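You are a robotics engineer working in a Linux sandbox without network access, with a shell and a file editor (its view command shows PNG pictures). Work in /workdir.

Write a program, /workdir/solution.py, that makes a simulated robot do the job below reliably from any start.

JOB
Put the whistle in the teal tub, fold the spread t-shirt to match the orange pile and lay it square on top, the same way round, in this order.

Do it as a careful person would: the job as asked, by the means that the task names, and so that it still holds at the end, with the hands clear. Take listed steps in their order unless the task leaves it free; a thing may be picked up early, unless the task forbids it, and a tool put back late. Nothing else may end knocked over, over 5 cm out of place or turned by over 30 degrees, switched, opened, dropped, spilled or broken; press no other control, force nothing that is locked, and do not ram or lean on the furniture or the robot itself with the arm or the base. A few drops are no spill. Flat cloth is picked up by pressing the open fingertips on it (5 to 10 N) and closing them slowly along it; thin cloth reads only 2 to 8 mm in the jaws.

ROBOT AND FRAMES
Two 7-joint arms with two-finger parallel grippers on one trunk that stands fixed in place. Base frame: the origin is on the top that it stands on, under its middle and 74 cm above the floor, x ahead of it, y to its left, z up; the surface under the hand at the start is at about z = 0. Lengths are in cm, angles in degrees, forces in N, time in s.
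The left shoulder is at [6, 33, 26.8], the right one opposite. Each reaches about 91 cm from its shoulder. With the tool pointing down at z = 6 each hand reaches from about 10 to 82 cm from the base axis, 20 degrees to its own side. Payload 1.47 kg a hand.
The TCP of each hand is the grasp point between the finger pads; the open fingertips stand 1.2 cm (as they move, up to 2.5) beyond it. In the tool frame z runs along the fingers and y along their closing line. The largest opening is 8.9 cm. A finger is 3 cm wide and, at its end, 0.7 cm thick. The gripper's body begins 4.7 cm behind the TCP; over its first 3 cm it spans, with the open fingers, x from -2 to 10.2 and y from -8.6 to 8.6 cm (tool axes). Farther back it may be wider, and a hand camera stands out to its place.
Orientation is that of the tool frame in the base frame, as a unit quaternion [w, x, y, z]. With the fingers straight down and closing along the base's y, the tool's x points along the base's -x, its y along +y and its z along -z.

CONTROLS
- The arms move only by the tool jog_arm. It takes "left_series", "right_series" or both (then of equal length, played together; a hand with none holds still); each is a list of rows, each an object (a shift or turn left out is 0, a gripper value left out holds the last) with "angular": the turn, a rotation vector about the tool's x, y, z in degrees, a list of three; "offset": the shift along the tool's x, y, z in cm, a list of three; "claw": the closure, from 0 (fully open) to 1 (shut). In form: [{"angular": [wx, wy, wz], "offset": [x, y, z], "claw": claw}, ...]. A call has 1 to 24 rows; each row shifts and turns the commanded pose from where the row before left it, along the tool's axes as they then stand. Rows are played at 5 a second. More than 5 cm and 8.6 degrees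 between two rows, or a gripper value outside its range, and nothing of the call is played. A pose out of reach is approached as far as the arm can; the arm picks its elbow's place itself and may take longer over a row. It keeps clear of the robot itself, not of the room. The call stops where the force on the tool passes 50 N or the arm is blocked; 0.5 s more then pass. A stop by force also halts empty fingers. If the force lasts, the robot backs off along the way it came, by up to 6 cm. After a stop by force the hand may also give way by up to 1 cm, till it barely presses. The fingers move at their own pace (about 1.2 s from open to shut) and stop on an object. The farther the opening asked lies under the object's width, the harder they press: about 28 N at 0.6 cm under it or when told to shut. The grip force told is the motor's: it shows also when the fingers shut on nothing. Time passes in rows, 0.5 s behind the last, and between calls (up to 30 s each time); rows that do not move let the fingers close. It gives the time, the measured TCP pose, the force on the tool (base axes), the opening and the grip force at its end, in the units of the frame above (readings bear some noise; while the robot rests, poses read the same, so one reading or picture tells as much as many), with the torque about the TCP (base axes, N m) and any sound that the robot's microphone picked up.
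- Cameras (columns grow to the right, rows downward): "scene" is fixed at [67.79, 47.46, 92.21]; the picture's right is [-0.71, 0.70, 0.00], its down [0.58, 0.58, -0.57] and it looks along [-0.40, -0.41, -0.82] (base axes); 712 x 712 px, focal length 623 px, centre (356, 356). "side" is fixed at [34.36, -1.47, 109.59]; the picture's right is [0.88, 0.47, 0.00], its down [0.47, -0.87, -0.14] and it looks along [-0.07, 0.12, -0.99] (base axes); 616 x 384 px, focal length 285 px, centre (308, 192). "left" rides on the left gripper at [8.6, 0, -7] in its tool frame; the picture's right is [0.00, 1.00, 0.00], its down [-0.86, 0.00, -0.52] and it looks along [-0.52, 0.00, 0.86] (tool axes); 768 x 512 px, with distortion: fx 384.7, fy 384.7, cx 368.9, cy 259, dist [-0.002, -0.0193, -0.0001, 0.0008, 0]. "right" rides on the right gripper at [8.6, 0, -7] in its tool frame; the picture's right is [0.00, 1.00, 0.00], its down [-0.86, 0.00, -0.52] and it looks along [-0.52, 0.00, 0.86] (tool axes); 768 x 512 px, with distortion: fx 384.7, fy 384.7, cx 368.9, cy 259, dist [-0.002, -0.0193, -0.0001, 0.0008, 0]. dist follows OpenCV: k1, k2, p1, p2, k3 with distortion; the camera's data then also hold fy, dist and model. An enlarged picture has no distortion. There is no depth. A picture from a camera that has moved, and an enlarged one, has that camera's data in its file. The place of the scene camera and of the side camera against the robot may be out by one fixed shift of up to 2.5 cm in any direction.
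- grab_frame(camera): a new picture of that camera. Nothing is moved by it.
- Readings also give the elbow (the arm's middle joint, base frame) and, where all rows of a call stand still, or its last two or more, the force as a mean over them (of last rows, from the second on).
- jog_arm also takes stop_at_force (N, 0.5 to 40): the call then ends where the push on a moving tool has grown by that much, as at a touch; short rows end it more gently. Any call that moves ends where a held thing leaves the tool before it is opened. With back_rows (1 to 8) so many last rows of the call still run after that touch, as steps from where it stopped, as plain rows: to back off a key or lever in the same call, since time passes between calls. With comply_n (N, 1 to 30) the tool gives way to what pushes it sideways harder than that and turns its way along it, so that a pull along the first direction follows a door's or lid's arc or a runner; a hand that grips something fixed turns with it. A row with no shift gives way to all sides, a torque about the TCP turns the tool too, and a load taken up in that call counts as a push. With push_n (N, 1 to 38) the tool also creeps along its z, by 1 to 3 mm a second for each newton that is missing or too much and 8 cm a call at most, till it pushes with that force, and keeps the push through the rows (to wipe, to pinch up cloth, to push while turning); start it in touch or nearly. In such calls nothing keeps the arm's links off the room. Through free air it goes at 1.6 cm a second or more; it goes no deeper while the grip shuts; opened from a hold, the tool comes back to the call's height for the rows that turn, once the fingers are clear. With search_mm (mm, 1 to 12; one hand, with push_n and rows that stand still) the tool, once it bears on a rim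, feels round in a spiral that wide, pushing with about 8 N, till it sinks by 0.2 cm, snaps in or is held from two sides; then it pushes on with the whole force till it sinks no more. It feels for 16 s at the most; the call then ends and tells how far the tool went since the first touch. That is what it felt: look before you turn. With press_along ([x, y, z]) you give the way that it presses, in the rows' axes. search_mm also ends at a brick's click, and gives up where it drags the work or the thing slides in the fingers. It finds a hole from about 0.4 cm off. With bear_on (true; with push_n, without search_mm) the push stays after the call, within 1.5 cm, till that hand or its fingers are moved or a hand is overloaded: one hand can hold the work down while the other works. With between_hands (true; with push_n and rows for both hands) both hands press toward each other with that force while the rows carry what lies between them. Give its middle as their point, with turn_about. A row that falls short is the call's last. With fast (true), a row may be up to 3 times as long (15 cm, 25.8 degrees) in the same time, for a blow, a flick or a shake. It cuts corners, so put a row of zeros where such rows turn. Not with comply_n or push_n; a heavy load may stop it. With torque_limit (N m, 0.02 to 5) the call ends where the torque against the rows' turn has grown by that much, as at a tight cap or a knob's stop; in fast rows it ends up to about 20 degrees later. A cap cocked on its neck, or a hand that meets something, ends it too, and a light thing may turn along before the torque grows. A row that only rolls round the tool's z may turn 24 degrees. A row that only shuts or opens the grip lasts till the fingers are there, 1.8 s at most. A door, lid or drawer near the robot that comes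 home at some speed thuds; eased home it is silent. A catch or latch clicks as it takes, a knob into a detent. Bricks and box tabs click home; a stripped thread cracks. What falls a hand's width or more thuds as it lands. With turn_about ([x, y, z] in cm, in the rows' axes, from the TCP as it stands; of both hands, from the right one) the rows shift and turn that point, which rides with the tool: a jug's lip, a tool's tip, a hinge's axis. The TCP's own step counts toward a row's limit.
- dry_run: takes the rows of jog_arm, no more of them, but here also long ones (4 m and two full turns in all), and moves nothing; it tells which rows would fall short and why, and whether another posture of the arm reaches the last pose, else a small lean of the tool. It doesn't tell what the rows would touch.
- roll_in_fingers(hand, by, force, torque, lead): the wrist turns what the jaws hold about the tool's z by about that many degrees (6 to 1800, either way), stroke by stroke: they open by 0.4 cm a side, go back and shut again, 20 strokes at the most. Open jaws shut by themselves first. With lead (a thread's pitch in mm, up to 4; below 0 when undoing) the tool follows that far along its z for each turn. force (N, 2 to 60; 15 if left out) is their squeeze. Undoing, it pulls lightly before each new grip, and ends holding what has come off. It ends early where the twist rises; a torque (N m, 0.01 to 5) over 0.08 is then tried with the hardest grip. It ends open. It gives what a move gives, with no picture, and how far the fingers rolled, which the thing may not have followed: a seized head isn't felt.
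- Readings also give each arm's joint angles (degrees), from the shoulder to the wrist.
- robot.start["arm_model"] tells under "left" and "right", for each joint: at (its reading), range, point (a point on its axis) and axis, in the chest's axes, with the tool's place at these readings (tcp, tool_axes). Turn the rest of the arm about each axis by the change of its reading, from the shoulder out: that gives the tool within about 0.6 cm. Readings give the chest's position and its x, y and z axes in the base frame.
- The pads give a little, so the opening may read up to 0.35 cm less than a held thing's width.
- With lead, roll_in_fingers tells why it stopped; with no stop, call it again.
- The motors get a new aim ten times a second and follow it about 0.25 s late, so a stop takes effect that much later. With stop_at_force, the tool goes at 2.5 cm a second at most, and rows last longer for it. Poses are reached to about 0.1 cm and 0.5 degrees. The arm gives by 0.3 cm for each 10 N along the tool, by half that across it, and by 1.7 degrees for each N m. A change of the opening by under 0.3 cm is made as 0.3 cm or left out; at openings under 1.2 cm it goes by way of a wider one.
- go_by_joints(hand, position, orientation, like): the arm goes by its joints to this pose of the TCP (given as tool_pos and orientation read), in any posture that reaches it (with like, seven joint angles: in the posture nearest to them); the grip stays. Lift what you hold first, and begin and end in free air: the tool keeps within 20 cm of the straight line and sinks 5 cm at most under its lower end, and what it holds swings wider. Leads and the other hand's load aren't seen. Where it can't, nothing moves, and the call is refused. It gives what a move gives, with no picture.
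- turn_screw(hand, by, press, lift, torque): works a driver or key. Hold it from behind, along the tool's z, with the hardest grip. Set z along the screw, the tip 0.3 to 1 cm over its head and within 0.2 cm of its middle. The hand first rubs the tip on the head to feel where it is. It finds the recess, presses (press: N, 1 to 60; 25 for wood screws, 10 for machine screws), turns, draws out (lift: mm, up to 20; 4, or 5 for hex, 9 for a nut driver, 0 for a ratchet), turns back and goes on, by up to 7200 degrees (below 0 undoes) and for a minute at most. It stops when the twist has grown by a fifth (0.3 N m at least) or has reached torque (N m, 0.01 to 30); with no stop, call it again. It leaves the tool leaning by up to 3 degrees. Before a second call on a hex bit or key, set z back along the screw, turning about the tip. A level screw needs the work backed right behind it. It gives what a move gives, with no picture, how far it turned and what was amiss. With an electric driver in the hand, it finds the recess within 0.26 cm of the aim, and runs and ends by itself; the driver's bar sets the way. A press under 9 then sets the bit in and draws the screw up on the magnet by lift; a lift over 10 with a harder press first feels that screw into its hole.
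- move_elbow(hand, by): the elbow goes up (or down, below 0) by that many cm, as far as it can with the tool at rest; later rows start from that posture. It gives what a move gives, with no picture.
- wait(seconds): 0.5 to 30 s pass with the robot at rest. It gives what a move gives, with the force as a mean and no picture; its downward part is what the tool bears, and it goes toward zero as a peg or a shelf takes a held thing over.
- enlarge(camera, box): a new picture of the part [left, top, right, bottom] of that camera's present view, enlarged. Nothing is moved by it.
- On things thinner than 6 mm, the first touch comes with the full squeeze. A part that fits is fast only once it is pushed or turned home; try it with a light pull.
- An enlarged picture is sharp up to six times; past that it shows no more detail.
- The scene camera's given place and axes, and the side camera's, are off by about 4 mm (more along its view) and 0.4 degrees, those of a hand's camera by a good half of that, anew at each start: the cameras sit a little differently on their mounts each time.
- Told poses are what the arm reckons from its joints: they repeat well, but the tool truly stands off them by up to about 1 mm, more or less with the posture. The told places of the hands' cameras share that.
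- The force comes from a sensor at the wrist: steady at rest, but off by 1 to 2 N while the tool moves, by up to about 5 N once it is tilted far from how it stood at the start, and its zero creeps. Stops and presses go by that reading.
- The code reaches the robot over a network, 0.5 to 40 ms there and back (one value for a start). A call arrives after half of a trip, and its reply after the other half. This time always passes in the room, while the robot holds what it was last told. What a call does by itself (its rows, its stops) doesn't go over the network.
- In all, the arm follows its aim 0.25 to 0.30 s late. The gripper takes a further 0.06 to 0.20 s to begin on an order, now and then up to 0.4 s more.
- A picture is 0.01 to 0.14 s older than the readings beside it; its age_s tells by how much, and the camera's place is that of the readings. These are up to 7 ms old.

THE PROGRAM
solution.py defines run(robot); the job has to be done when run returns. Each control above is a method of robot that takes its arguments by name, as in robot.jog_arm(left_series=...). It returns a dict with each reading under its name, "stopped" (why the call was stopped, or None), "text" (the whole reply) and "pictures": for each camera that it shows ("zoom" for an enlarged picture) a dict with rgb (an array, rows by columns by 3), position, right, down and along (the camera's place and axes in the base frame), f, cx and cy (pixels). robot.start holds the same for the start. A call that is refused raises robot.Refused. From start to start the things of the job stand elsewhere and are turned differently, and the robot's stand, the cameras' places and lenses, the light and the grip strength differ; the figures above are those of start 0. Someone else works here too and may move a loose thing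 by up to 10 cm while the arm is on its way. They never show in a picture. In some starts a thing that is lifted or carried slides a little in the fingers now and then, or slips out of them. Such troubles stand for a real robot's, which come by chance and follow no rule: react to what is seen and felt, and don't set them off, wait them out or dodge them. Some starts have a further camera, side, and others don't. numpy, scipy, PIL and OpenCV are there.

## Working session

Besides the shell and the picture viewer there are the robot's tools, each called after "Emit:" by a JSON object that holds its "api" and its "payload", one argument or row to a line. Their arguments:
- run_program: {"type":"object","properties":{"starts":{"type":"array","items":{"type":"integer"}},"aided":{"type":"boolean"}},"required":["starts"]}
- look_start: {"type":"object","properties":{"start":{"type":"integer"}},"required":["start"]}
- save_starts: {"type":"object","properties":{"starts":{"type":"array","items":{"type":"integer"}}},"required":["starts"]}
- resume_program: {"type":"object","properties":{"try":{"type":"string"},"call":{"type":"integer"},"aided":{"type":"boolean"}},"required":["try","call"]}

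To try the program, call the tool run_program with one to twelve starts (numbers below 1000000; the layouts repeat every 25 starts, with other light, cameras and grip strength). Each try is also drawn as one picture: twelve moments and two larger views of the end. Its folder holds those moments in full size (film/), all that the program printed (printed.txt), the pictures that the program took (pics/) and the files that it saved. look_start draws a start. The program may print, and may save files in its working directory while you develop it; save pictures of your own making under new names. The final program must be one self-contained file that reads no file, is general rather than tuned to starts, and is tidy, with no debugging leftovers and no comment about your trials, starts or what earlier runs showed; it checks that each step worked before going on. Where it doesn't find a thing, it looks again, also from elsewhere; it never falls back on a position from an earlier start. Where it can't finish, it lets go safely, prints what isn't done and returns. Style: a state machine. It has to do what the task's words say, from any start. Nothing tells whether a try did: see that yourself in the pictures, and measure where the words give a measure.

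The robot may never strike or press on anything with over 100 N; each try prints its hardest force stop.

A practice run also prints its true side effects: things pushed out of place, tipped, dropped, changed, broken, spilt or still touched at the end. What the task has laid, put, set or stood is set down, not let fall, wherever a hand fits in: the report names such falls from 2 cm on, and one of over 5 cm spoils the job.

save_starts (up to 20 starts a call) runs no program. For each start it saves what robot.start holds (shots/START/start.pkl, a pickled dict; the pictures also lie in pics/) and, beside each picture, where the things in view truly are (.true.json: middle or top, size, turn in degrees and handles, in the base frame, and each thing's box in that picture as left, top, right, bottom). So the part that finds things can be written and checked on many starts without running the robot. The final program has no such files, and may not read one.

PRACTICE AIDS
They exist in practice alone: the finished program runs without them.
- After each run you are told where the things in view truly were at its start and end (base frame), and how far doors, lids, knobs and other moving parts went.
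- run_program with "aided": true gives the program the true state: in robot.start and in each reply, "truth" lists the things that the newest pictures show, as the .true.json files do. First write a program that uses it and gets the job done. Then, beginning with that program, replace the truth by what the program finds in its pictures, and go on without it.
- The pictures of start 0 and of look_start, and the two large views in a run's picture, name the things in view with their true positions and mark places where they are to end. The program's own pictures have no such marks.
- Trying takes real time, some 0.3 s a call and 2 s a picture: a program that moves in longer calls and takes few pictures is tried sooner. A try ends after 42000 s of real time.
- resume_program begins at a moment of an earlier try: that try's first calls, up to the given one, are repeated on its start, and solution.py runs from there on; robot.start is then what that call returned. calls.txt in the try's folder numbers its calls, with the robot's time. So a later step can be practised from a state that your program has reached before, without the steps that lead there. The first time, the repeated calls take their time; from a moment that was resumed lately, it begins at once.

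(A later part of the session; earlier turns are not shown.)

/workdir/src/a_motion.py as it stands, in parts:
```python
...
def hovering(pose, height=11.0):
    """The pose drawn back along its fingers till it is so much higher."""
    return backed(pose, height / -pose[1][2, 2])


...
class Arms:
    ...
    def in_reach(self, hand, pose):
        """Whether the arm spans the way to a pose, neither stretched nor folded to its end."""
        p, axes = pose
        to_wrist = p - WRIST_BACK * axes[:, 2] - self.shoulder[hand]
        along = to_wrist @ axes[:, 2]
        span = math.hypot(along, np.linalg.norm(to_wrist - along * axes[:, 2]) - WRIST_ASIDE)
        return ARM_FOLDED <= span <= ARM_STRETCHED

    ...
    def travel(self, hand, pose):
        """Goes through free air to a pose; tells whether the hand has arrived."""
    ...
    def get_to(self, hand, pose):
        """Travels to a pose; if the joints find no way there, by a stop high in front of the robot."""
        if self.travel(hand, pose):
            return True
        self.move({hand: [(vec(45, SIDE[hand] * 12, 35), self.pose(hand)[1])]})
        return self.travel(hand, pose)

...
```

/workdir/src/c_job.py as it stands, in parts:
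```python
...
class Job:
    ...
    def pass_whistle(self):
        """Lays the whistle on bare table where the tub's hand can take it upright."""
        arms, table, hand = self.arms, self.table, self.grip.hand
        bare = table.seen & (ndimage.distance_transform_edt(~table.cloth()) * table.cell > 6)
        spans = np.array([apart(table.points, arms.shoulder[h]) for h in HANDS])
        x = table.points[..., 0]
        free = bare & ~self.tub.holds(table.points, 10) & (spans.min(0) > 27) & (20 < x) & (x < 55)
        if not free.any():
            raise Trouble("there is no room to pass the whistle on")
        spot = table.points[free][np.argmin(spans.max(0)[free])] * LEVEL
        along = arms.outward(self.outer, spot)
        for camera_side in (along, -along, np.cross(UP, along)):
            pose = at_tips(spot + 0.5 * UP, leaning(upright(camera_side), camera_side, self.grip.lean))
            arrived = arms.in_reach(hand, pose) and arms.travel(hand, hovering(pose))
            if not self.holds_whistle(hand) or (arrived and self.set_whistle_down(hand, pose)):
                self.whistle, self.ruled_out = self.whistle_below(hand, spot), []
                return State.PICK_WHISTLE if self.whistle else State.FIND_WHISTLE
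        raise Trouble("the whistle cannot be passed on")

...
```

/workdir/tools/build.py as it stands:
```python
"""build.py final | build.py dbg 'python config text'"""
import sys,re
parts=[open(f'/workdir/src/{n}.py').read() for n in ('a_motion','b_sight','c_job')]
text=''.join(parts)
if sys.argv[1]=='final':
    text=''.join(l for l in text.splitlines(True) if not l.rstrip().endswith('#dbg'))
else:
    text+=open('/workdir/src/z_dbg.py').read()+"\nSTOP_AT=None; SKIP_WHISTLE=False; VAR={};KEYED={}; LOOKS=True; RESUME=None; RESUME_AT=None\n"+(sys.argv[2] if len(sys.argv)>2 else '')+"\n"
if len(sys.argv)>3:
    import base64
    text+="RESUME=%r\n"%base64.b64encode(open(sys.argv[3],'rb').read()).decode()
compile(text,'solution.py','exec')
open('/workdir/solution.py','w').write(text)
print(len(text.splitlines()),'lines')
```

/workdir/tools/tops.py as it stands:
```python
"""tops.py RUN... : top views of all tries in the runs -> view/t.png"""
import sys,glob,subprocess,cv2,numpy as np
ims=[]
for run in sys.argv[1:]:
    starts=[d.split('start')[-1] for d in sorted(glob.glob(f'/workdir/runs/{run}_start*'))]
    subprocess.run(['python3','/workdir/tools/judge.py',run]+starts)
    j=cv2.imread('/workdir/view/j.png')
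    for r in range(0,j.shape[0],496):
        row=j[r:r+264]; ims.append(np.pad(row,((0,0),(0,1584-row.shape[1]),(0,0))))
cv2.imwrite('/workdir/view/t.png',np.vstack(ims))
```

View /workdir/view/t.png

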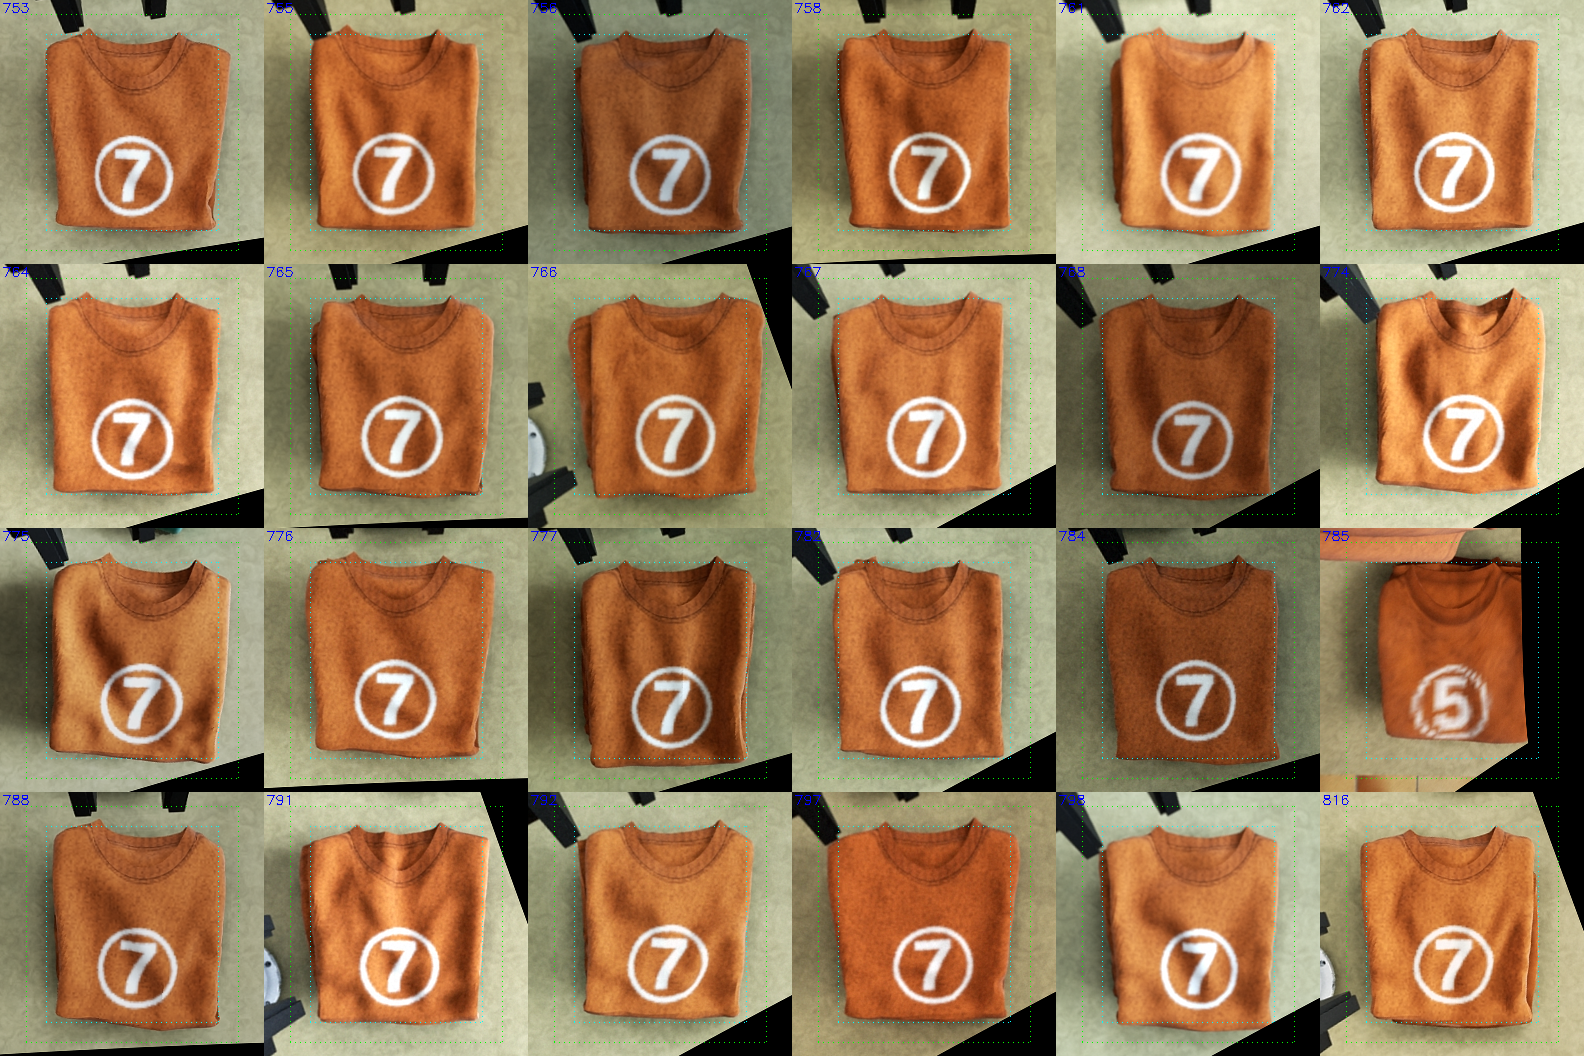

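```bash
cd /workdir && diff final_033.py final_035.py; for r in 022 023 031 033; do python3 tools/meas.py $r; done; grep -n "FOLD_INSET =\|CARRY_TILTS =\|STRIP_INSET =\|length / 2 + " final_022.py final_023.py final_031.py final_033.py
```

```text
252a253,259
>     def get_to(self, hand, pose):
>         """Travels to a pose; if the joints find no way there, by a stop high in front of the robot."""
>         if self.travel(hand, pose):
>             return True
>         self.move({hand: [(vec(45, SIDE[hand] * 12, 35), self.pose(hand)[1])]})
>         return self.travel(hand, pose)
> 
256c263
<         return all([self.travel(h, poses[h]) for h in waiting])
---
>         return all([self.get_to(h, poses[h]) for h in waiting])
669c676
< FOLD_INSET = 0.7            # of the fold lines, inside the pile's width: folds open a little as the shirt hangs
---
> FOLD_INSET = 0.85           # of the fold lines, inside the pile's width: folds open a little as the shirt hangs
794c801
<         if not self.arms.travel(self.outer, shifted(above, -9 * SIDE[self.outer] * axes[:, 1])):
---
>         if not self.arms.get_to(self.outer, shifted(above, -9 * SIDE[self.outer] * axes[:, 1])):
801c808
<         return self.arms.travel(hand, (vec(26, SIDE[hand] * 52, 45), upright(heading(SIDE[hand] * 45))))
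---
>         return self.arms.get_to(hand, (vec(26, SIDE[hand] * 52, 45), upright(heading(SIDE[hand] * 45))))
1176c1183,1184
<         return self.shirt.length / 2 + 0.7
---
>         """The upper half is a little the longer, to cover the hem."""
>         return self.shirt.length / 2 + 0.5
1265,1266c1273
<         if not self.park(self.inner):
<             raise Trouble("the hand cannot get clear of the pile")
---
>         self.park(self.inner)
700 max 21.5 mid 20.9 fold 20.1 len 25.5 | in 0.9 out -0.9 near 1.2 far -0.2 |  
702 max 22.4 mid 21.2 fold 19.9 len 25.5 | in 1.6 out -0.7 near 0.3 far 0.8 |  
704 max 21.2 mid 20.9 fold 20.3 len 25.4 | in 0.5 out -0.8 near 0.9 far 0.1 |  
706 no top view
707 max 22.6 mid 21.5 fold 20.1 len 26.3 | in 0.6 out 0.5 near 1.0 far 1.0 |  
709 max 22.0 mid 21.1 fold 20.3 len 26.0 | in 0.9 out -0.4 near 0.6 far 1.0 |  
713 max 20.8 mid 20.1 fold 20.1 len 25.7 | in -0.7 out -0.0 near 1.1 far 0.3 |  
716 max 24.0 mid 23.5 fold 20.9 len 25.6 | in 2.5 out -0.0 near 0.8 far 0.4 |  
718 max 21.8 mid 21.1 fold 19.5 len 24.6 | in 1.2 out -0.9 near -0.4 far 0.6 |  
722 max 21.8 mid 21.2 fold 20.3 len 24.9 | in 0.4 out -0.2 near 0.3 far 0.2 |  
723 max 23.8 mid 22.4 fold 20.1 len 25.7 | in 1.4 out 0.8 near 0.4 far 1.0 |  
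724 max 19.8 mid 19.4 fold 19.2 len 25.0 | in -0.6 out -1.1 near 1.1 far -0.4 |  
022 mean [21.97 21.22 20.08 25.48  0.8  -0.33  0.66  0.42] max [24.  23.5 20.9 26.3  2.5  0.8  1.2  1. ]
701 max 20.7 mid 20.4 fold 19.5 len 25.5 | in -0.4 out -0.3 near -0.0 far 1.2 |  
706 max 21.9 mid 21.3 fold 20.1 len 25.5 | in 0.4 out 0.0 near 0.1 far 1.0 |  
710 max 23.0 mid 21.4 fold 19.8 len 26.0 | in 1.0 out 0.5 near 0.7 far 0.8 |  
717 no top view
719 max 21.4 mid 20.1 fold 18.9 len 26.3 | in 0.2 out -0.3 near 1.7 far 0.2 |  
720 max 22.8 mid 21.6 fold 20.3 len 25.5 | in 1.3 out -0.0 near 1.0 far 0.1 |  
721 max 22.5 mid 21.8 fold 19.5 len 25.6 | in 0.9 out 0.1 near 0.3 far 0.9 |  
732 max 22.6 mid 21.6 fold 20.0 len 25.3 | in 1.6 out -0.6 near 0.6 far 0.3 |  
741 max 23.5 mid 22.8 fold 20.4 len 26.3 | in -1.0 out 3.0 near 1.2 far 0.7 |  
743 max 22.4 mid 21.6 fold 20.1 len 25.5 | in -0.8 out 1.7 near 0.2 far 1.0 |  
747 max 22.9 mid 21.6 fold 20.0 len 25.9 | in 1.0 out 0.4 near 0.5 far 1.0 |  
749 max 22.0 mid 20.8 fold 19.2 len 25.6 | in 1.0 out -0.5 near 1.2 far -0.0 |  
023 mean [22.34 21.38 19.8  25.71  0.48  0.36  0.68  0.63] max [23.5 22.8 20.4 26.3  1.6  3.   1.7  1.2]
753 max 23.1 mid 21.7 fold 19.8 len 25.2 | in 0.1 out 1.4 near 0.4 far 0.4 |  
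755 max 21.1 mid 20.3 fold 19.6 len 25.8 | in 0.2 out -0.5 near 1.2 far 0.2 |  
756 max 22.1 mid 21.1 fold 19.1 len 25.7 | in 0.0 out 0.6 near 0.7 far 0.6 |  
758 max 21.8 mid 20.9 fold 19.9 len 25.5 | in 0.3 out 0.1 near 0.7 far 0.4 |  
761 max 20.5 mid 20.2 fold 19.0 len 26.1 | in -0.9 out -0.1 near 0.9 far 0.9 |  
762 max 22.3 mid 21.5 fold 20.0 len 25.3 | in 1.0 out -0.2 near 0.8 far 0.1 |  
764 max 21.5 mid 20.8 fold 20.0 len 25.4 | in -0.1 out 0.1 near 0.8 far 0.2 |  
765 max 22.8 mid 21.7 fold 20.2 len 25.6 | in 0.1 out 1.3 near 0.6 far 0.6 |  
766 max 24.5 mid 23.1 fold 20.6 len 25.8 | in 0.8 out 2.1 near 0.8 far 0.7 |  
767 max 21.5 mid 20.8 fold 19.5 len 25.3 | in 1.0 out -1.0 near 0.8 far 0.1 |  
768 max 22.1 mid 21.1 fold 19.9 len 25.8 | in 0.4 out 0.2 near 0.6 far 0.9 |  
774 max 20.9 mid 20.5 fold 20.1 len 25.7 | in -1.1 out 0.4 near 1.3 far 0.1 |  
031 mean [22.02 21.15 19.82 25.6   0.14  0.38  0.79  0.42] max [24.5 23.1 20.6 26.1  1.   2.1  1.3  0.9]
775 max 22.0 mid 21.8 fold 20.9 len 26.3 | in -0.4 out 0.9 near 1.3 far 0.7 |  
776 max 23.7 mid 22.2 fold 20.4 len 25.8 | in 0.7 out 1.4 near 1.2 far 0.2 |  
777 max 22.0 mid 21.2 fold 20.1 len 26.5 | in -0.6 out 1.1 near 0.8 far 1.3 |  
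782 max 21.4 mid 21.1 fold 20.4 len 25.3 | in 0.8 out -0.8 near 0.7 far 0.2 |  
784 max 21.9 mid 21.1 fold 20.0 len 26.2 | in -0.2 out 0.6 near 0.9 far 0.9 |  
785 no top view
788 max 21.7 mid 21.1 fold 20.2 len 26.5 | in -0.6 out 0.8 near 1.0 far 1.2 |  
791 max 23.6 mid 22.6 fold 20.0 len 25.3 | in 1.4 out 0.6 near 0.5 far 0.4 |  
792 max 21.9 mid 20.6 fold 19.5 len 25.0 | in -0.4 out 0.8 near 0.9 far -0.2 |  
797 max 24.2 mid 22.7 fold 20.0 len 25.6 | in 1.5 out 1.2 near 1.1 far 0.1 |  
798 max 22.3 mid 21.4 fold 19.3 len 25.7 | in 0.4 out 0.4 near 0.1 far 1.2 |  
816 max 22.2 mid 21.7 fold 20.3 len 25.4 | in 0.8 out -0.1 near 0.1 far 0.9 |  
033 mean [22.45 21.6  20.11 25.78  0.31  0.64  0.77  0.61] max [24.2 22.7 20.9 26.5  1.5  1.4  1.3  1.3]
final_022.py:428:        return (np.abs(u) < self.length / 2 + margin) & (np.abs(v) < self.width / 2 + margin)
final_022.py:668:FOLD_INSET = 0.6            # of the fold lines, inside the pile's width: folds open a little as the shirt hangs
final_022.py:675:STRIP_INSET = 5.0           # of its pinches, from its edges; held at the very edges it would hang flared
final_022.py:677:CARRY_TILTS = (Tilt(55, 0, 20), Tilt(55, 10, 20), Tilt(58, 20, 20))     # more lean arches the strip and stiffens it
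final_022.py:1161:        return self.shirt.length / 2 + 0.7
final_023.py:428:        return (np.abs(u) < self.length / 2 + margin) & (np.abs(v) < self.width / 2 + margin)
final_023.py:669:FOLD_INSET = 0.7            # of the fold lines, inside the pile's width: folds open a little as the shirt hangs
final_023.py:676:STRIP_INSET = 5.0           # of its pinches, from its edges; held at the very edges it would hang flared
final_023.py:678:CARRY_TILTS = (Tilt(50, 0, 14), Tilt(53, 10, 14), Tilt(58, 20, 14))     # the added lean keeps its ends narrow
final_023.py:1171:        return self.shirt.length / 2 + 0.7
final_031.py:428:        return (np.abs(u) < self.length / 2 + margin) & (np.abs(v) < self.width / 2 + margin)
final_031.py:669:FOLD_INSET = 0.7            # of the fold lines, inside the pile's width: folds open a little as the shirt hangs
final_031.py:676:STRIP_INSET = 5.0           # of its pinches, from its edges; held at the very edges it would hang flared
final_031.py:678:CARRY_TILTS = (Tilt(50, 0, 14), Tilt(53, 10, 14), Tilt(58, 20, 14))     # the added lean keeps its ends narrow
final_031.py:1174:        return self.shirt.length / 2 + 0.7
final_033.py:428:        return (np.abs(u) < self.length / 2 + margin) & (np.abs(v) < self.width / 2 + margin)
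final_033.py:669:FOLD_INSET = 0.7            # of the fold lines, inside the pile's width: folds open a little as the shirt hangs
final_033.py:676:STRIP_INSET = 5.0           # of its pinches, from its edges; held at the very edges it would hang flared
final_033.py:679:CARRY_TILTS = (Tilt(50, 0, 14),                         # the added lean keeps the hanging ends narrow
final_033.py:1176:        return self.shirt.length / 2 + 0.7
```

```bash
cd /workdir && python3 tools/meas.py 020; python3 tools/meas.py 021; cat tools/var.py | head -40; python3 tools/tops.py 020 022 023
```

```text
501 max 23.0 mid 21.6 fold 20.3 len 25.4 | in -0.8 out 2.3 near 1.2 far -0.1 | [19.8 20.1 20.6] 0.68 0.76 6.0 V2 
505 max 22.1 mid 20.9 fold 19.8 len 25.3 | in 1.0 out -0.4 near 0.8 far 0.1 | [20.6 20.3 21. ] 0.75 0.72 6.0 V4 
510 max 23.2 mid 21.2 fold 20.2 len 25.1 | in -0.2 out 1.9 near 0.7 far -0.0 | [19.9 20.1 20.9] 0.6 0.64 6.0 V3 
520 max 24.3 mid 22.7 fold 19.7 len 25.6 | in 1.1 out 1.6 near 1.1 far 0.2 | [19.6 19.7 20.2] 0.73 0.64 6.0 V5 
602 no top view
604 no top view
611 max 22.2 mid 21.3 fold 19.9 len 25.6 | in -1.0 out 1.7 near 1.0 far 0.2 | [20.2 20.2 20.3] 0.71 0.76 6.0 V3 
612 max 22.9 mid 21.6 fold 20.1 len 25.4 | in 0.5 out 0.8 near 1.4 far -0.4 | [19.7 19.5 20.3] 0.68 0.59 6.0 V1 
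614 max 21.0 mid 20.4 fold 20.4 len 25.0 | in -0.7 out 0.2 near 1.2 far -0.6 | [20.2 20.4 20.9] 0.67 0.67 6.0 V2 
618 max 22.0 mid 21.0 fold 20.1 len 25.7 | in -0.8 out 1.3 near 1.2 far 0.1 | [19.4 20.3 20.9] 0.76 0.68 10.25 V1 
619 max 22.2 mid 21.0 fold 20.2 len 25.3 | in 1.0 out -0.4 near 0.2 far 0.7 | [20.1 20.9 21.7] 0.69 0.69 6.0 V4 
624 max 24.5 mid 22.9 fold 21.4 len 25.3 | in 1.6 out 1.3 near 1.4 far -0.5 | [20.8 20.7 20.7] 0.68 0.56 10.75 V2 
020 mean [22.73 21.47 20.21 25.36  0.17  1.06  1.   -0.04] max [24.5 22.9 21.4 25.7  1.6  2.3  1.4  0.7]
501 max 20.1 mid 19.7 fold 18.7 len 25.9 | in -0.9 out -0.5 near 1.7 far -0.2 | [18.8 19.6 20.6] 0.68 0.65 6.0 W2 
505 max 21.4 mid 18.6 fold 19.8 len 25.5 | in 0.8 out -0.9 near 1.0 far 0.1 | [20.  20.  20.4] 0.69 0.69 6.0 W3 
510 max 20.5 mid 20.1 fold 19.8 len 25.6 | in -0.6 out -0.4 near 0.7 far 0.5 | [19.1 20.1 21.1] 0.8 0.64 6.0 W1 
516 max 22.4 mid 21.7 fold 19.5 len 26.6 | in 1.6 out -0.6 near 2.2 far -0.0 | [19.3 19.9 21.9] 0.67 0.63 16.75 W1 
520 max 22.6 mid 21.0 fold 18.7 len 25.7 | in 1.2 out -0.2 near 1.2 far 0.1 | [19.1 19.5 19.9] 0.73 0.55 6.0 W2 
611 max 21.6 mid 20.5 fold 19.6 len 26.0 | in -0.2 out 0.3 near 1.0 far 0.6 | [19.4 19.6 20.4] 0.8 0.64 6.0 W4 
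612 max 21.2 mid 20.6 fold 18.8 len 25.0 | in -0.6 out 0.3 near 1.1 far -0.4 | [19.4 19.7 19.9] 0.71 0.56 6.0 W1 
614 max 22.6 mid 21.2 fold 19.6 len 25.4 | in 1.8 out -0.7 near 1.0 far -0.0 | [20.1 20.5 20.8] 0.76 0.64 6.0 W4 
618 max 20.8 mid 19.6 fold 18.6 len 25.8 | in -0.9 out 0.1 near 1.1 far 0.3 | [20.2 18.7 18.5] 0.68 0.68 9.5 W2 
619 max 21.6 mid 20.9 fold 19.3 len 24.8 | in 0.3 out -0.2 near 0.0 far 0.4 | [19.5 19.9 19.5] 0.69 0.71 6.0 W3 
621 max 21.3 mid 20.5 fold 19.1 len 25.2 | in 0.4 out -0.6 near 0.2 far 0.6 | [20.  19.8 20.5] 0.73 0.65 7.75 W4 
624 max 20.8 mid 19.9 fold 20.0 len 25.0 | in -0.3 out -0.5 near 0.9 far -0.3 | [19.9 20.4 21.3] 0.71 0.71 9.5 W1 
021 mean [21.41 20.37 19.29 25.52  0.22 -0.31  1.01  0.12] max [22.6 21.7 20.  26.6  1.8  0.3  2.2  0.6]
"""var.py 'BASE config' '{start:{const:val}}' : debug build whose constants depend on the start (keyed by the left camera's first place)"""
import sys,glob,json,subprocess
def T(lean,outer,steps=((0,0),(45,5),(50,10),(58,20))): return dict(PINCH_TILT=(lean,0,outer),INNER_TILTS=tuple((max(l,lean),t,outer) for l,t in steps))
V=eval(sys.argv[2]); K={}
for s,v in V.items():
    f=(glob.glob(f'/workdir/runs/*_start{s}/pics/000_left.json')+glob.glob(f'/workdir/shots/{s}/pics/000_left.json'))[0]
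    K[tuple(json.load(open(f))['position'])]=v
assert len(K)==len(V)
subprocess.run(['python3','/workdir/tools/build.py','dbg',sys.argv[1]+';KEYED='+repr(K)])
```

View /workdir/view/t.png

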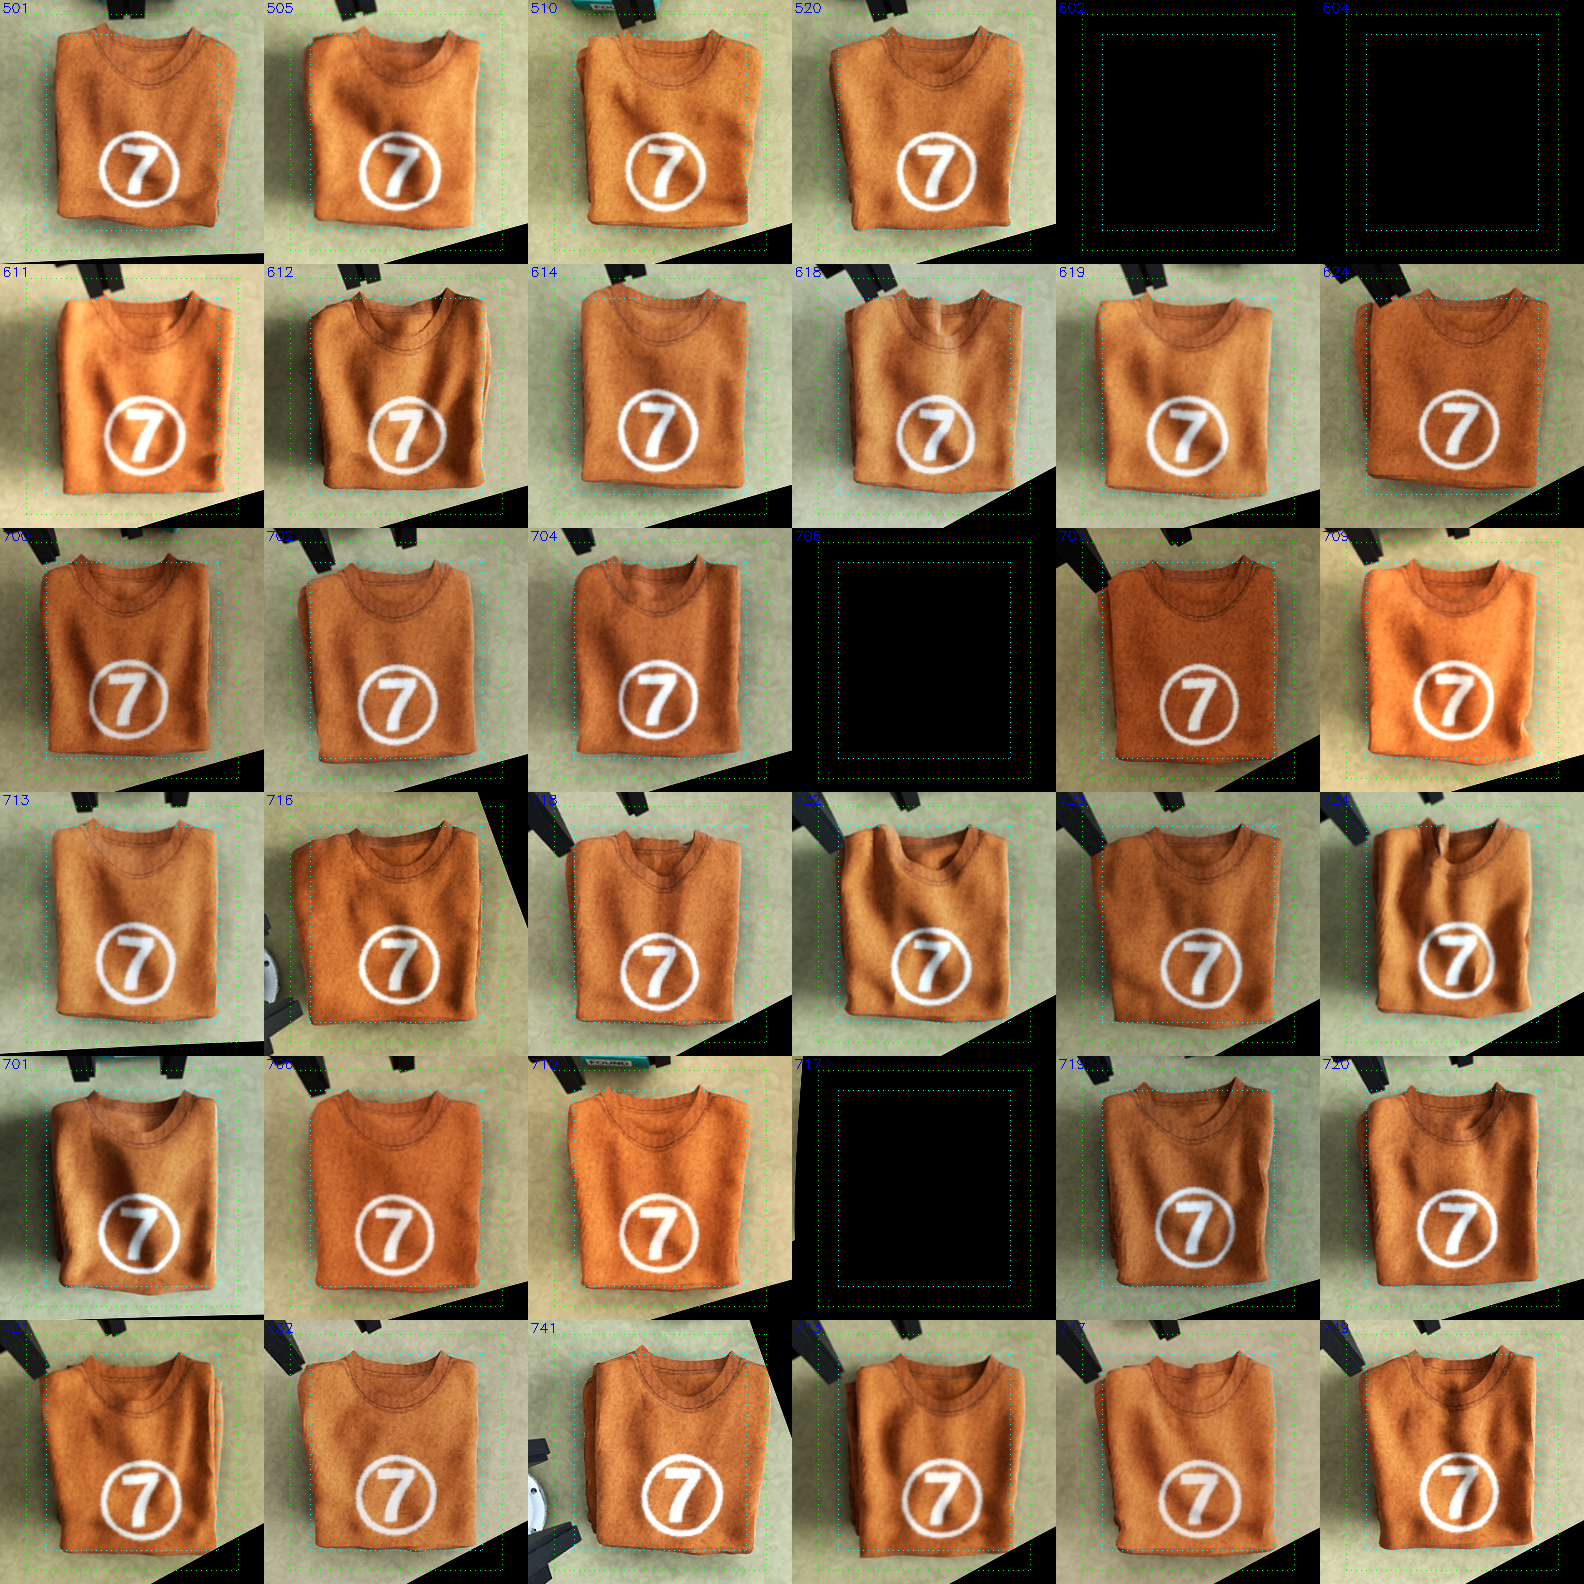

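```bash
cd /workdir && cat tools/laytest.py; cat tools/l16.py | head -40; cat tools/meas.py
```

```text
import sys,json,pickle,os
os.chdir('/tmp')
exec(open('/workdir/solution.py').read())
if len(sys.argv)>1: exec(sys.argv[1])
LAST=[]
def note(*a): LAST[:]=a
for L in range(25):
    class R: start=pickle.load(open(f'/workdir/shots/{L}/start.pkl','rb'))
    t=[]
    for c in ('scene','side','left','right'):
        f=f'/workdir/shots/{L}/pics/000_{c}.true.json'
        if os.path.exists(f):
            d=json.load(open(f)); t=t+(d['things'] if isinstance(d,dict) else d)
    tb=[x for x in t if x['name']=='teal tub']
    if not tb: print(L,'no tub'); continue
    tb=tb[0]; c=tb.get('centre',tb.get('top'))
    P=max([x for x in t if x['name']=='folded orange t-shirt' and 'centre' in x],key=lambda x:x['centre'][2])
    j=Job(R); j.outer,j.inner=HANDS if P['centre'][1]>0 else HANDS[::-1]
    F=Frame(c,tb['yaw']); j.tub=Box(np.array([F.point(a*6.05,b*3.8) for a in(1,-1) for b in(1,-1)]))
    deg=wrap(2*(P['yaw']-90))/2+(180 if L==16 else 0)
    p=object.__new__(Pile); p.length,p.width,p.top=24.0,21.2,4.3; p.middle=vec(*P['centre'][:2]); p.frame=Frame(p.middle-12*heading(deg),deg); j.pile=p
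    class S: length=49.8
    j.shirt=S; j.strip_half=10.2; j.folded=[1,-1]
    path,goal=j.plan_laying(); hang=j.doubled_length()-STRIP_OPENING/2
    tips=[np.mean([st[h][0]+TIP*st[h][1][:,2] for h in HANDS],0) for st in path]
    best=99
    for a in np.linspace(0,1,60):
        m=tips[0]+(tips[1]-tips[0])*a; z=max(m[2]-hang,0); pts=m+np.linspace(-12,12,25)[:,None]*p.frame.v
        u,v=j.tub.frame.local(pts); d=np.hypot(np.maximum(abs(u)-6.05,0),np.maximum(abs(v)-3.8,0)).min()
        best=min(best,math.hypot(d,max(z-4,0)))
    # lying before the draw
    m=tips[-1]-hang*p.frame.u; pts=m+np.linspace(-12,12,25)[:,None]*p.frame.v
    u,v=j.tub.frame.local(pts); d=np.hypot(np.maximum(abs(u)-6.05,0),np.maximum(abs(v)-3.8,0)).min()
    print(L,'pile',P['centre'][:2],round(deg),'tub',c[:2],tb['yaw'],'short',LAST[1],LAST[2],'clear',round(best,1),'lying',round(d,1))
"""l16.py RUNDIR... : hanging, laid and end views of resumed tries"""
import sys,glob,subprocess,cv2,numpy as np
rows=[]
for d in sys.argv[1:]:
    d=glob.glob(f'/workdir/runs/{d}*')[0]
    subprocess.run(['python3','/workdir/tools/judge.py','x',d]); top=cv2.imread('/workdir/view/j.png')[:264,:264]
    b=[cv2.resize(cv2.imread(glob.glob(d+f'/s_*_{t}_scene.jpg')[-1])[220:540,0:320],(330,330),interpolation=cv2.INTER_CUBIC) for t in('over','laid')]
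    rows.append(np.hstack(b+[cv2.resize(top,(330,330))]))
cv2.imwrite('/workdir/view/j.png',np.vstack(rows))
"""meas.py RUN... : widths of the laid shirt from the last top picture, in the true pile's frame"""
import sys,glob,json,re
RUNS=sys.argv[1:]; sys.argv=sys.argv[:1]; __name__='t'
exec(open('/workdir/tools/otest.py').read().split("if __name__")[0])
from cam import loadj
def true_pile(L):
    t=[]
    for c in('scene','left','right'):
        a=json.load(open(f'/workdir/shots/{L}/pics/000_{c}.true.json')); t+=a['things'] if isinstance(a,dict) else a
    P=max([x for x in t if x['name']=='folded orange t-shirt' and 'centre' in x],key=lambda x:x['centre'][2])
    return Frame(P['centre'],P['yaw']-90)
for r in RUNS:
  rows=[]
  for d in sorted(glob.glob(f'/workdir/runs/{r}_*start*')):
    s=int(d.split('start')[1].split('_')[0]); F=true_pile(s%25)
    f=glob.glob(d+'/s_*_top_*.jpg')
    p=loadj(f[0]) if f else load([x for x in sorted(glob.glob(d+'/pics/*.png')) if 'scene' not in x and 'side' not in x][-1])
    if apart(np.array(p['position']),F.origin)>6: print(s,'no top view'); continue
    plan=Plan.around([View(p,0.0 if f else 2.2)],F.origin,20,5.0,0.1); m=plan.nearest(plan.blobs(plan.cloth(),250),F.origin)
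    u,v=F.local(plan.points[m]); sg=1 if F.v[1]*F.origin[1]>0 else -1; v=v*sg
    w=lambda a,b:np.ptp(v[(u>a)&(u<b)])
    row=[np.ptp(v),w(-1,1),w(9,10.5),np.ptp(u),-v.min()-10.75,v.max()-10.75,-u.min()-12.2,u.max()-12.2]; rows.append(row)
    L=open(d+'/log.txt').read() if os.path.exists(d+'/log.txt') else ''
    fo=[l for l in L.split('\n') if l.startswith('folded')]; sw=''
    if fo and fo[-1].count('[')>3:
        a,b=eval(fo[-1][fo[-1].index('[['):]); n=min(len(a),len(b)); sw=(np.abs(a[:n])+np.abs(b[:n]))[[0,n//2,-1]].round(1)
    print(s,'max %.1f mid %.1f fold %.1f len %.1f | in %.1f out %.1f near %.1f far %.1f |'%tuple(row),sw,*re.findall(r' w([\d.]+)',''.join(re.findall('strip pinch.*',L)[-1:])),*re.findall(r'laying ([\d.]+)',L)[-1:],*re.findall(r"'TAG': '(\w+)'",L),'!!'*('!! miss' in L.split('PINCH_STRIP')[-1]))
  print(r,'mean',np.mean(rows,0).round(2),'max',np.max(rows,0).round(1))
```

```bash
cd /workdir && python3 tools/build.py dbg '' && python3 tools/laytest.py 2>&1 | cut -c1-230
```

```text
1392 lines
0 pile [45.5, 45.3] 1 tub [22.6, 46.7] 73.0 short 6.0 (Tilt(inner_lean=50, inner_turn=0, outer_lean=14), Tilt(inner_lean=50, inner_turn=0, outer_lean=14)) clear 1.7 lying 0.0
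1 pile [45.5, 35.3] 1 tub [23.4, 35.2] 95.0 short 6.0 (Tilt(inner_lean=50, inner_turn=0, outer_lean=14), Tilt(inner_lean=50, inner_turn=0, outer_lean=14)) clear 2.1 lying 0.0
2 pile [45.5, 45.3] 1 tub [21.4, 35.6] 76.0 short 6.0 (Tilt(inner_lean=50, inner_turn=0, outer_lean=14), Tilt(inner_lean=50, inner_turn=0, outer_lean=14)) clear 2.9 lying 1.2
3 pile [45.5, 40.3] 1 tub [18.5, 38.7] 108.0 short 6.0 (Tilt(inner_lean=50, inner_turn=0, outer_lean=14), Tilt(inner_lean=50, inner_turn=0, outer_lean=14)) clear 4.7 lying 3.7
4 pile [45.5, 45.3] 1 tub [19.6, 35.3] 93.0 short 6.0 (Tilt(inner_lean=50, inner_turn=0, outer_lean=14), Tilt(inner_lean=50, inner_turn=0, outer_lean=14)) clear 5.1 lying 4.2
5 pile [45.5, 45.3] 1 tub [14.4, 46.4] 76.0 short 6.0 (Tilt(inner_lean=50, inner_turn=0, outer_lean=14), Tilt(inner_lean=50, inner_turn=0, outer_lean=14)) clear 7.8 lying 7.9
6 pile [45.5, 45.3] 1 tub [18.1, 48.2] 126.0 short 6.0 (Tilt(inner_lean=50, inner_turn=0, outer_lean=14), Tilt(inner_lean=50, inner_turn=0, outer_lean=14)) clear 4.1 lying 2.9
7 pile [45.5, 55.3] 1 tub [19.0, 48.1] 108.0 short 10.0 (Tilt(inner_lean=50, inner_turn=0, outer_lean=14), Tilt(inner_lean=58, inner_turn=20, outer_lean=14)) clear 1.9 lying 0.0
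8 pile [45.5, 35.3] 1 tub [21.3, 30.9] 80.0 short 6.0 (Tilt(inner_lean=50, inner_turn=0, outer_lean=14), Tilt(inner_lean=50, inner_turn=0, outer_lean=14)) clear 3.1 lying 1.5
9 pile [45.5, 45.3] 1 tub [22.6, 34.9] 90.0 short 6.0 (Tilt(inner_lean=50, inner_turn=0, outer_lean=14), Tilt(inner_lean=50, inner_turn=0, outer_lean=14)) clear 3.0 lying 1.2
10 pile [45.5, 45.3] 1 tub [25.0, 38.5] 89.0 short 6.0 (Tilt(inner_lean=50, inner_turn=0, outer_lean=14), Tilt(inner_lean=50, inner_turn=0, outer_lean=14)) clear 1.1 lying 0.0
11 pile [45.5, 45.3] 1 tub [20.2, 38.9] 103.0 short 6.0 (Tilt(inner_lean=50, inner_turn=0, outer_lean=14), Tilt(inner_lean=50, inner_turn=0, outer_lean=14)) clear 3.9 lying 2.5
12 pile [45.5, 45.3] 1 tub [19.5, 38.6] 107.0 short 6.0 (Tilt(inner_lean=50, inner_turn=0, outer_lean=14), Tilt(inner_lean=50, inner_turn=0, outer_lean=14)) clear 4.1 lying 2.9
13 pile [45.5, 35.3] 1 tub [22.0, 32.2] 85.0 short 6.0 (Tilt(inner_lean=50, inner_turn=0, outer_lean=14), Tilt(inner_lean=50, inner_turn=0, outer_lean=14)) clear 3.0 lying 1.2
14 pile [45.5, 45.3] 1 tub [15.4, 46.4] 102.0 short 6.0 (Tilt(inner_lean=50, inner_turn=0, outer_lean=14), Tilt(inner_lean=50, inner_turn=0, outer_lean=14)) clear 7.3 lying 7.3
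15 pile [45.5, 35.3] 1 tub [20.2, 37.4] 117.0 short 6.0 (Tilt(inner_lean=50, inner_turn=0, outer_lean=14), Tilt(inner_lean=50, inner_turn=0, outer_lean=14)) clear 3.0 lying 1.3
16 pile [14.5, -55.3] 181 tub [39.6, -58.1] -77.0 short 11.75 (Tilt(inner_lean=53, inner_turn=10, outer_lean=14), Tilt(inner_lean=50, inner_turn=-30, outer_lean=14)) clear 0.0 lying 0.0
17 pile [45.5, 55.3] 1 tub [13.8, 46.8] 117.0 short 10.0 (Tilt(inner_lean=50, inner_turn=0, outer_lean=14), Tilt(inner_lean=58, inner_turn=20, outer_lean=14)) clear 5.2 lying 4.4
18 pile [45.5, 55.3] 1 tub [15.7, 46.0] 105.0 short 10.0 (Tilt(inner_lean=50, inner_turn=0, outer_lean=14), Tilt(inner_lean=58, inner_turn=20, outer_lean=14)) clear 4.5 lying 3.5
19 pile [45.5, 45.3] 1 tub [21.4, 48.5] 70.0 short 6.0 (Tilt(inner_lean=50, inner_turn=0, outer_lean=14), Tilt(inner_lean=50, inner_turn=0, outer_lean=14)) clear 2.4 lying 0.4
20 pile [45.5, 45.3] 1 tub [21.6, 39.2] 112.0 short 6.0 (Tilt(inner_lean=50, inner_turn=0, outer_lean=14), Tilt(inner_lean=50, inner_turn=0, outer_lean=14)) clear 2.3 lying 0.4
21 pile [45.5, 55.3] 1 tub [13.5, 49.6] 120.0 short 10.0 (Tilt(inner_lean=50, inner_turn=0, outer_lean=14), Tilt(inner_lean=58, inner_turn=20, outer_lean=14)) clear 5.2 lying 4.5
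22 pile [45.5, 55.3] 1 tub [21.0, 49.7] 104.0 short 10.0 (Tilt(inner_lean=50, inner_turn=0, outer_lean=14), Tilt(inner_lean=58, inner_turn=20, outer_lean=14)) clear 0.8 lying 0.0
23 pile [45.5, 55.3] 1 tub [18.2, 58.1] 99.0 short 10.0 (Tilt(inner_lean=50, inner_turn=0, outer_lean=14), Tilt(inner_lean=58, inner_turn=20, outer_lean=14)) clear 3.0 lying 1.3
24 pile [45.5, 55.3] 1 tub [13.7, 54.1] 60.0 short 10.0 (Tilt(inner_lean=50, inner_turn=0, outer_lean=14), Tilt(inner_lean=58, inner_turn=20, outer_lean=14)) clear 4.9 lying 4.1
```

```bash
cd /workdir && cp -r src src_035 && python3 - <<'E'
p='src/c_job.py'; s=open(p).read()
s=s.replace("arrived = arms.in_reach(hand, pose) and arms.travel(hand, hovering(pose))","arrived = arms.in_reach(hand, pose) and arms.get_to(hand, hovering(pose))")
open(p,'w').write(s)
E
python3 tools/build.py dbg "STOP_AT='FOLD_SIDE'"
```

```text
1392 lines
```

Emit:
{"api": "resume_program", "payload": {
  "try": "035_start802",
  "call": 26
}}

```text
start 802: the program ran to its end; ended at 150 s after 79 calls; force stops 0; side effects: none; picture: runs/038_start802/film.png
truly, at the start (base frame, cm): whistle middle [22.9, -32.4, 0.9], turned -12.0 degrees; teal tub top [21.4, 35.6, 0.4], turned 76.0 degrees; orange t-shirt middle [34.1, 0.9, 0.2], its own corners (two of the hem, then the upper outer ends) [[61.3, -15.5, 0.2], [58.7, 20.9, 0.3], [19.5, 27.4, 0.3], [23.3, -27.3, 0.3]], the middle of its top edge [11.7, -0.6, 0.2], 100% lying open; folded orange t-shirt middle [45.5, 45.3, 3.1], turned 91.0 degrees; folded orange t-shirt middle [44.7, 44.8, 1.0], turned 89.0 degrees; teal tub middle [21.4, 35.6, 2.0], turned 76.0 degrees
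truly, at the end (base frame, cm): whistle middle [22.5, 37.5, 1.3], turned 146.0 degrees; teal tub top [22.3, 38.3, 0.4], turned 77.0 degrees; orange t-shirt middle [33.6, 1.6, 0.2], its own corners (two of the hem, then the upper outer ends) [[60.8, -14.6, 0.2], [58.0, 21.8, 0.2], [19.4, 27.5, 0.2], [23.2, -26.8, 0.2]], the middle of its top edge [11.6, -0.1, 0.2], 100% lying open
```

```bash
cd /workdir && cat runs/038_start802/log.txt | cut -c1-330
```

```text
[0] SURVEY t=35.2 real=0 l [26.0,52.0,45.0] F[0.1,-0.1,0.1] w0.0 J[-44,-33,0,110,0,103,1] | r [30.0,-35.8,14.4] F[0.2,0.2,0.4] w4.0 J[23,-16,-35,145,0,77,-162]
[9] FIND_WHISTLE t=46.4 real=47 l [38.6,44.7,36.7] F[0.4,0.0,0.2] w0.0 J[-34,-41,10,134,9,69,-8] | r [38.0,-23.0,45.0] F[-0.1,0.0,0.0] w0.0 J[21,-40,1,122,-8,78,22]
sighted [([16.1, -36.4], 167, 0.29), ([16.4, -37.7], 158, 0.52)]
[12] PICK_WHISTLE t=48.7 real=62 l [38.0,23.0,45.0] F[0.4,0.7,0.4] w0.0 J[22,-40,1,122,-8,78,23] | r [38.0,-23.0,45.0] F[-0.1,0.1,0.0] w0.0 J[21,-40,1,122,-8,78,22]
!! dry right hand would fall short: row 1 (row 1: the arm would meet the robot's body; short by 2.0 cm and 0.0 degrees; no clear posture reaches the last pose from here; it does with the tool turned by [-5.0, 13.0, 5.0] degrees about the base axes)
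!! dry right hand would fall short: row 1 (row 1: the arm would meet the robot's body; short by 2.3 cm and 0.0 degrees; no clear posture reaches the last pose from here; it does with the tool turned by [-9.0, 11.0, 5.0] degrees about the base axes)
!! dry right hand would fall short: row 1 (row 1: the arm would meet the robot's body; short by 2.4 cm and 0.0 degrees; no clear posture reaches the last pose from here; it does with the tool turned by [0.0, 14.0, 5.0] degrees about the base axes)
close right (0, 45) [16.25, -38.58, 0.0] 156.82 False
[26] grasp t=75.6 real=160 r [16.6,-38.7,3.3] F[0.1,0.2,0.3] w2.18 J[74,97,-83,152,60,117,114]
[27] PASS_WHISTLE t=77.1 real=166 l [26.0,52.0,45.0] F[0.0,0.2,0.0] w0.0 J[-44,-33,0,110,0,103,1] | r [26.7,-43.2,14.3] F[0.0,0.2,0.1] w2.18 J[54,90,-101,128,42,123,113]
!! why it found no way there; nothing moved
!! refused right [33.2, -12.5, 14.3] [0.36, -0.61, 0.71] [0.36, -0.61, -0.71]
!! None ["right hand out of reach, approached as far as the arm can: row 8 (row 8: the arm would meet the robot's body; short by 0.3 cm and 0.0 degrees)"]
!! miss 4.95
!! stopped in row 13 (right hand): the force on the tool changed by as much as was asked; the commanded pose now lies on the row's line, as far along as the tool got []
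!! miss 0.79
[32] down t=87.5 real=222 r [38.9,-22.0,3.3] F[-0.3,-0.2,0.3] w2.18 J[50,12,-9,147,-60,51,152]
  aimed [38.84, -21.99, 3.33]
[35] PICK_WHISTLE t=90.2 real=232 l [26.0,52.0,45.0] F[0.1,0.2,0.2] w0.0 J[-44,-33,0,110,0,103,1] | r [33.1,-12.6,14.4] F[-0.4,-0.3,0.0] w3.14 J[58,-1,2,139,-40,73,142]
close left (0, 0) [39.0, -21.65, 0.0] -62.99 False
[43] grasp t=103.6 real=271 l [39.0,-21.9,2.9] F[-0.1,0.4,0.3] w2.18 J[57,47,2,82,-2,51,-3]
[44] PUT_IN_TUB t=104.9 real=277 l [39.2,-21.9,14.0] F[0.2,0.0,0.2] w2.18 J[57,38,3,78,-2,64,-3] | r [26.0,-52.0,45.0] F[0.0,0.0,0.1] w3.14 J[-44,-33,0,110,0,103,1]
tub [21.39, 35.88, 0.0] 75.96 12.18 7.28
!! stopped in row 13 (left hand): the force on the tool changed by as much as was asked; the commanded pose now lies on the row's line, as far along as the tool got []
[49] down t=111.7 real=322 l [21.3,35.9,3.8] F[-0.1,-0.1,0.1] w2.18 J[22,-30,-42,174,-25,52,-37]
  aimed [21.3, 35.9, 4.06]
[51] CHECK_TUB t=114.0 real=334 l [25.0,36.5,15.1] F[-0.1,0.1,-0.3] w3.07 J[23,-41,-32,159,-17,78,-36] | r [26.0,-52.0,45.0] F[-0.1,-0.1,0.0] w3.14 J[-44,-33,0,110,0,103,1]
black in tub 7.05
[53] MEASURE_SHIRT t=114.8 real=339 l [25.6,36.6,17.0] F[-0.3,0.0,0.4] w3.07 J[23,-41,-31,156,-16,81,-36] | r [26.0,-52.0,45.0] F[0.0,-0.1,0.0] w3.14 J[-44,-33,0,110,0,103,1]
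shirt [10.62, -0.11, 0.0] 3.79 49.4 18.13 27.53
[58] FREE_TUB t=120.5 real=367 l [38.0,23.0,45.0] F[0.3,0.3,0.3] w0.0 J[21,-40,1,122,-8,78,22] | r [38.0,-23.0,45.0] F[-0.3,-0.2,-0.1] w0.0 J[21,-40,1,122,-8,78,23]
free [21.0, 28.8, 0.0] [0.24, 0.97, 0.0] [20.4, 25.4, 0.0] 4.15
     press {'right': (np.float64(-0.1), 3.12)}
     press {'right': (np.float64(3.5), 3.03)}
     press {'right': (np.float64(5.8), 2.99)}
     press {'right': (np.float64(7.2), 2.98)}
[69] drawn t=140.2 real=690 l [23.9,42.4,5.3] F[0.0,0.0,0.3] w0.0 J[-34,-18,12,166,-1,50,53] | r [20.4,25.2,3.0] F[0.2,0.5,2.7] w0.32 J[51,35,21,116,-54,9,42]
[72] CHECK_TUB t=143.8 real=724 l [27.4,42.0,16.3] F[-0.1,0.0,-0.1] w0.0 J[-32,-28,11,152,1,74,53] | r [19.0,20.1,14.1] F[0.2,0.0,0.1] w3.2 J[28,14,47,130,-28,17,21]
black in tub 7.27
[74] MEASURE_SHIRT t=144.5 real=728 l [28.0,42.1,18.2] F[-0.1,0.1,0.1] w0.0 J[-32,-28,11,149,1,77,53] | r [19.0,20.2,14.1] F[0.1,-0.1,0.4] w3.2 J[28,14,47,130,-28,17,21]
shirt [10.58, 0.45, 0.0] 4.2 48.81 18.14 27.37
[79] FOLD_SIDE t=149.7 real=747 l [38.0,23.0,44.9] F[0.4,0.3,0.3] w0.0 J[21,-40,1,122,-8,78,23] | r [38.0,-23.0,45.0] F[-0.2,-0.3,0.0] w0.0 J[22,-40,1,122,-8,78,22]
```

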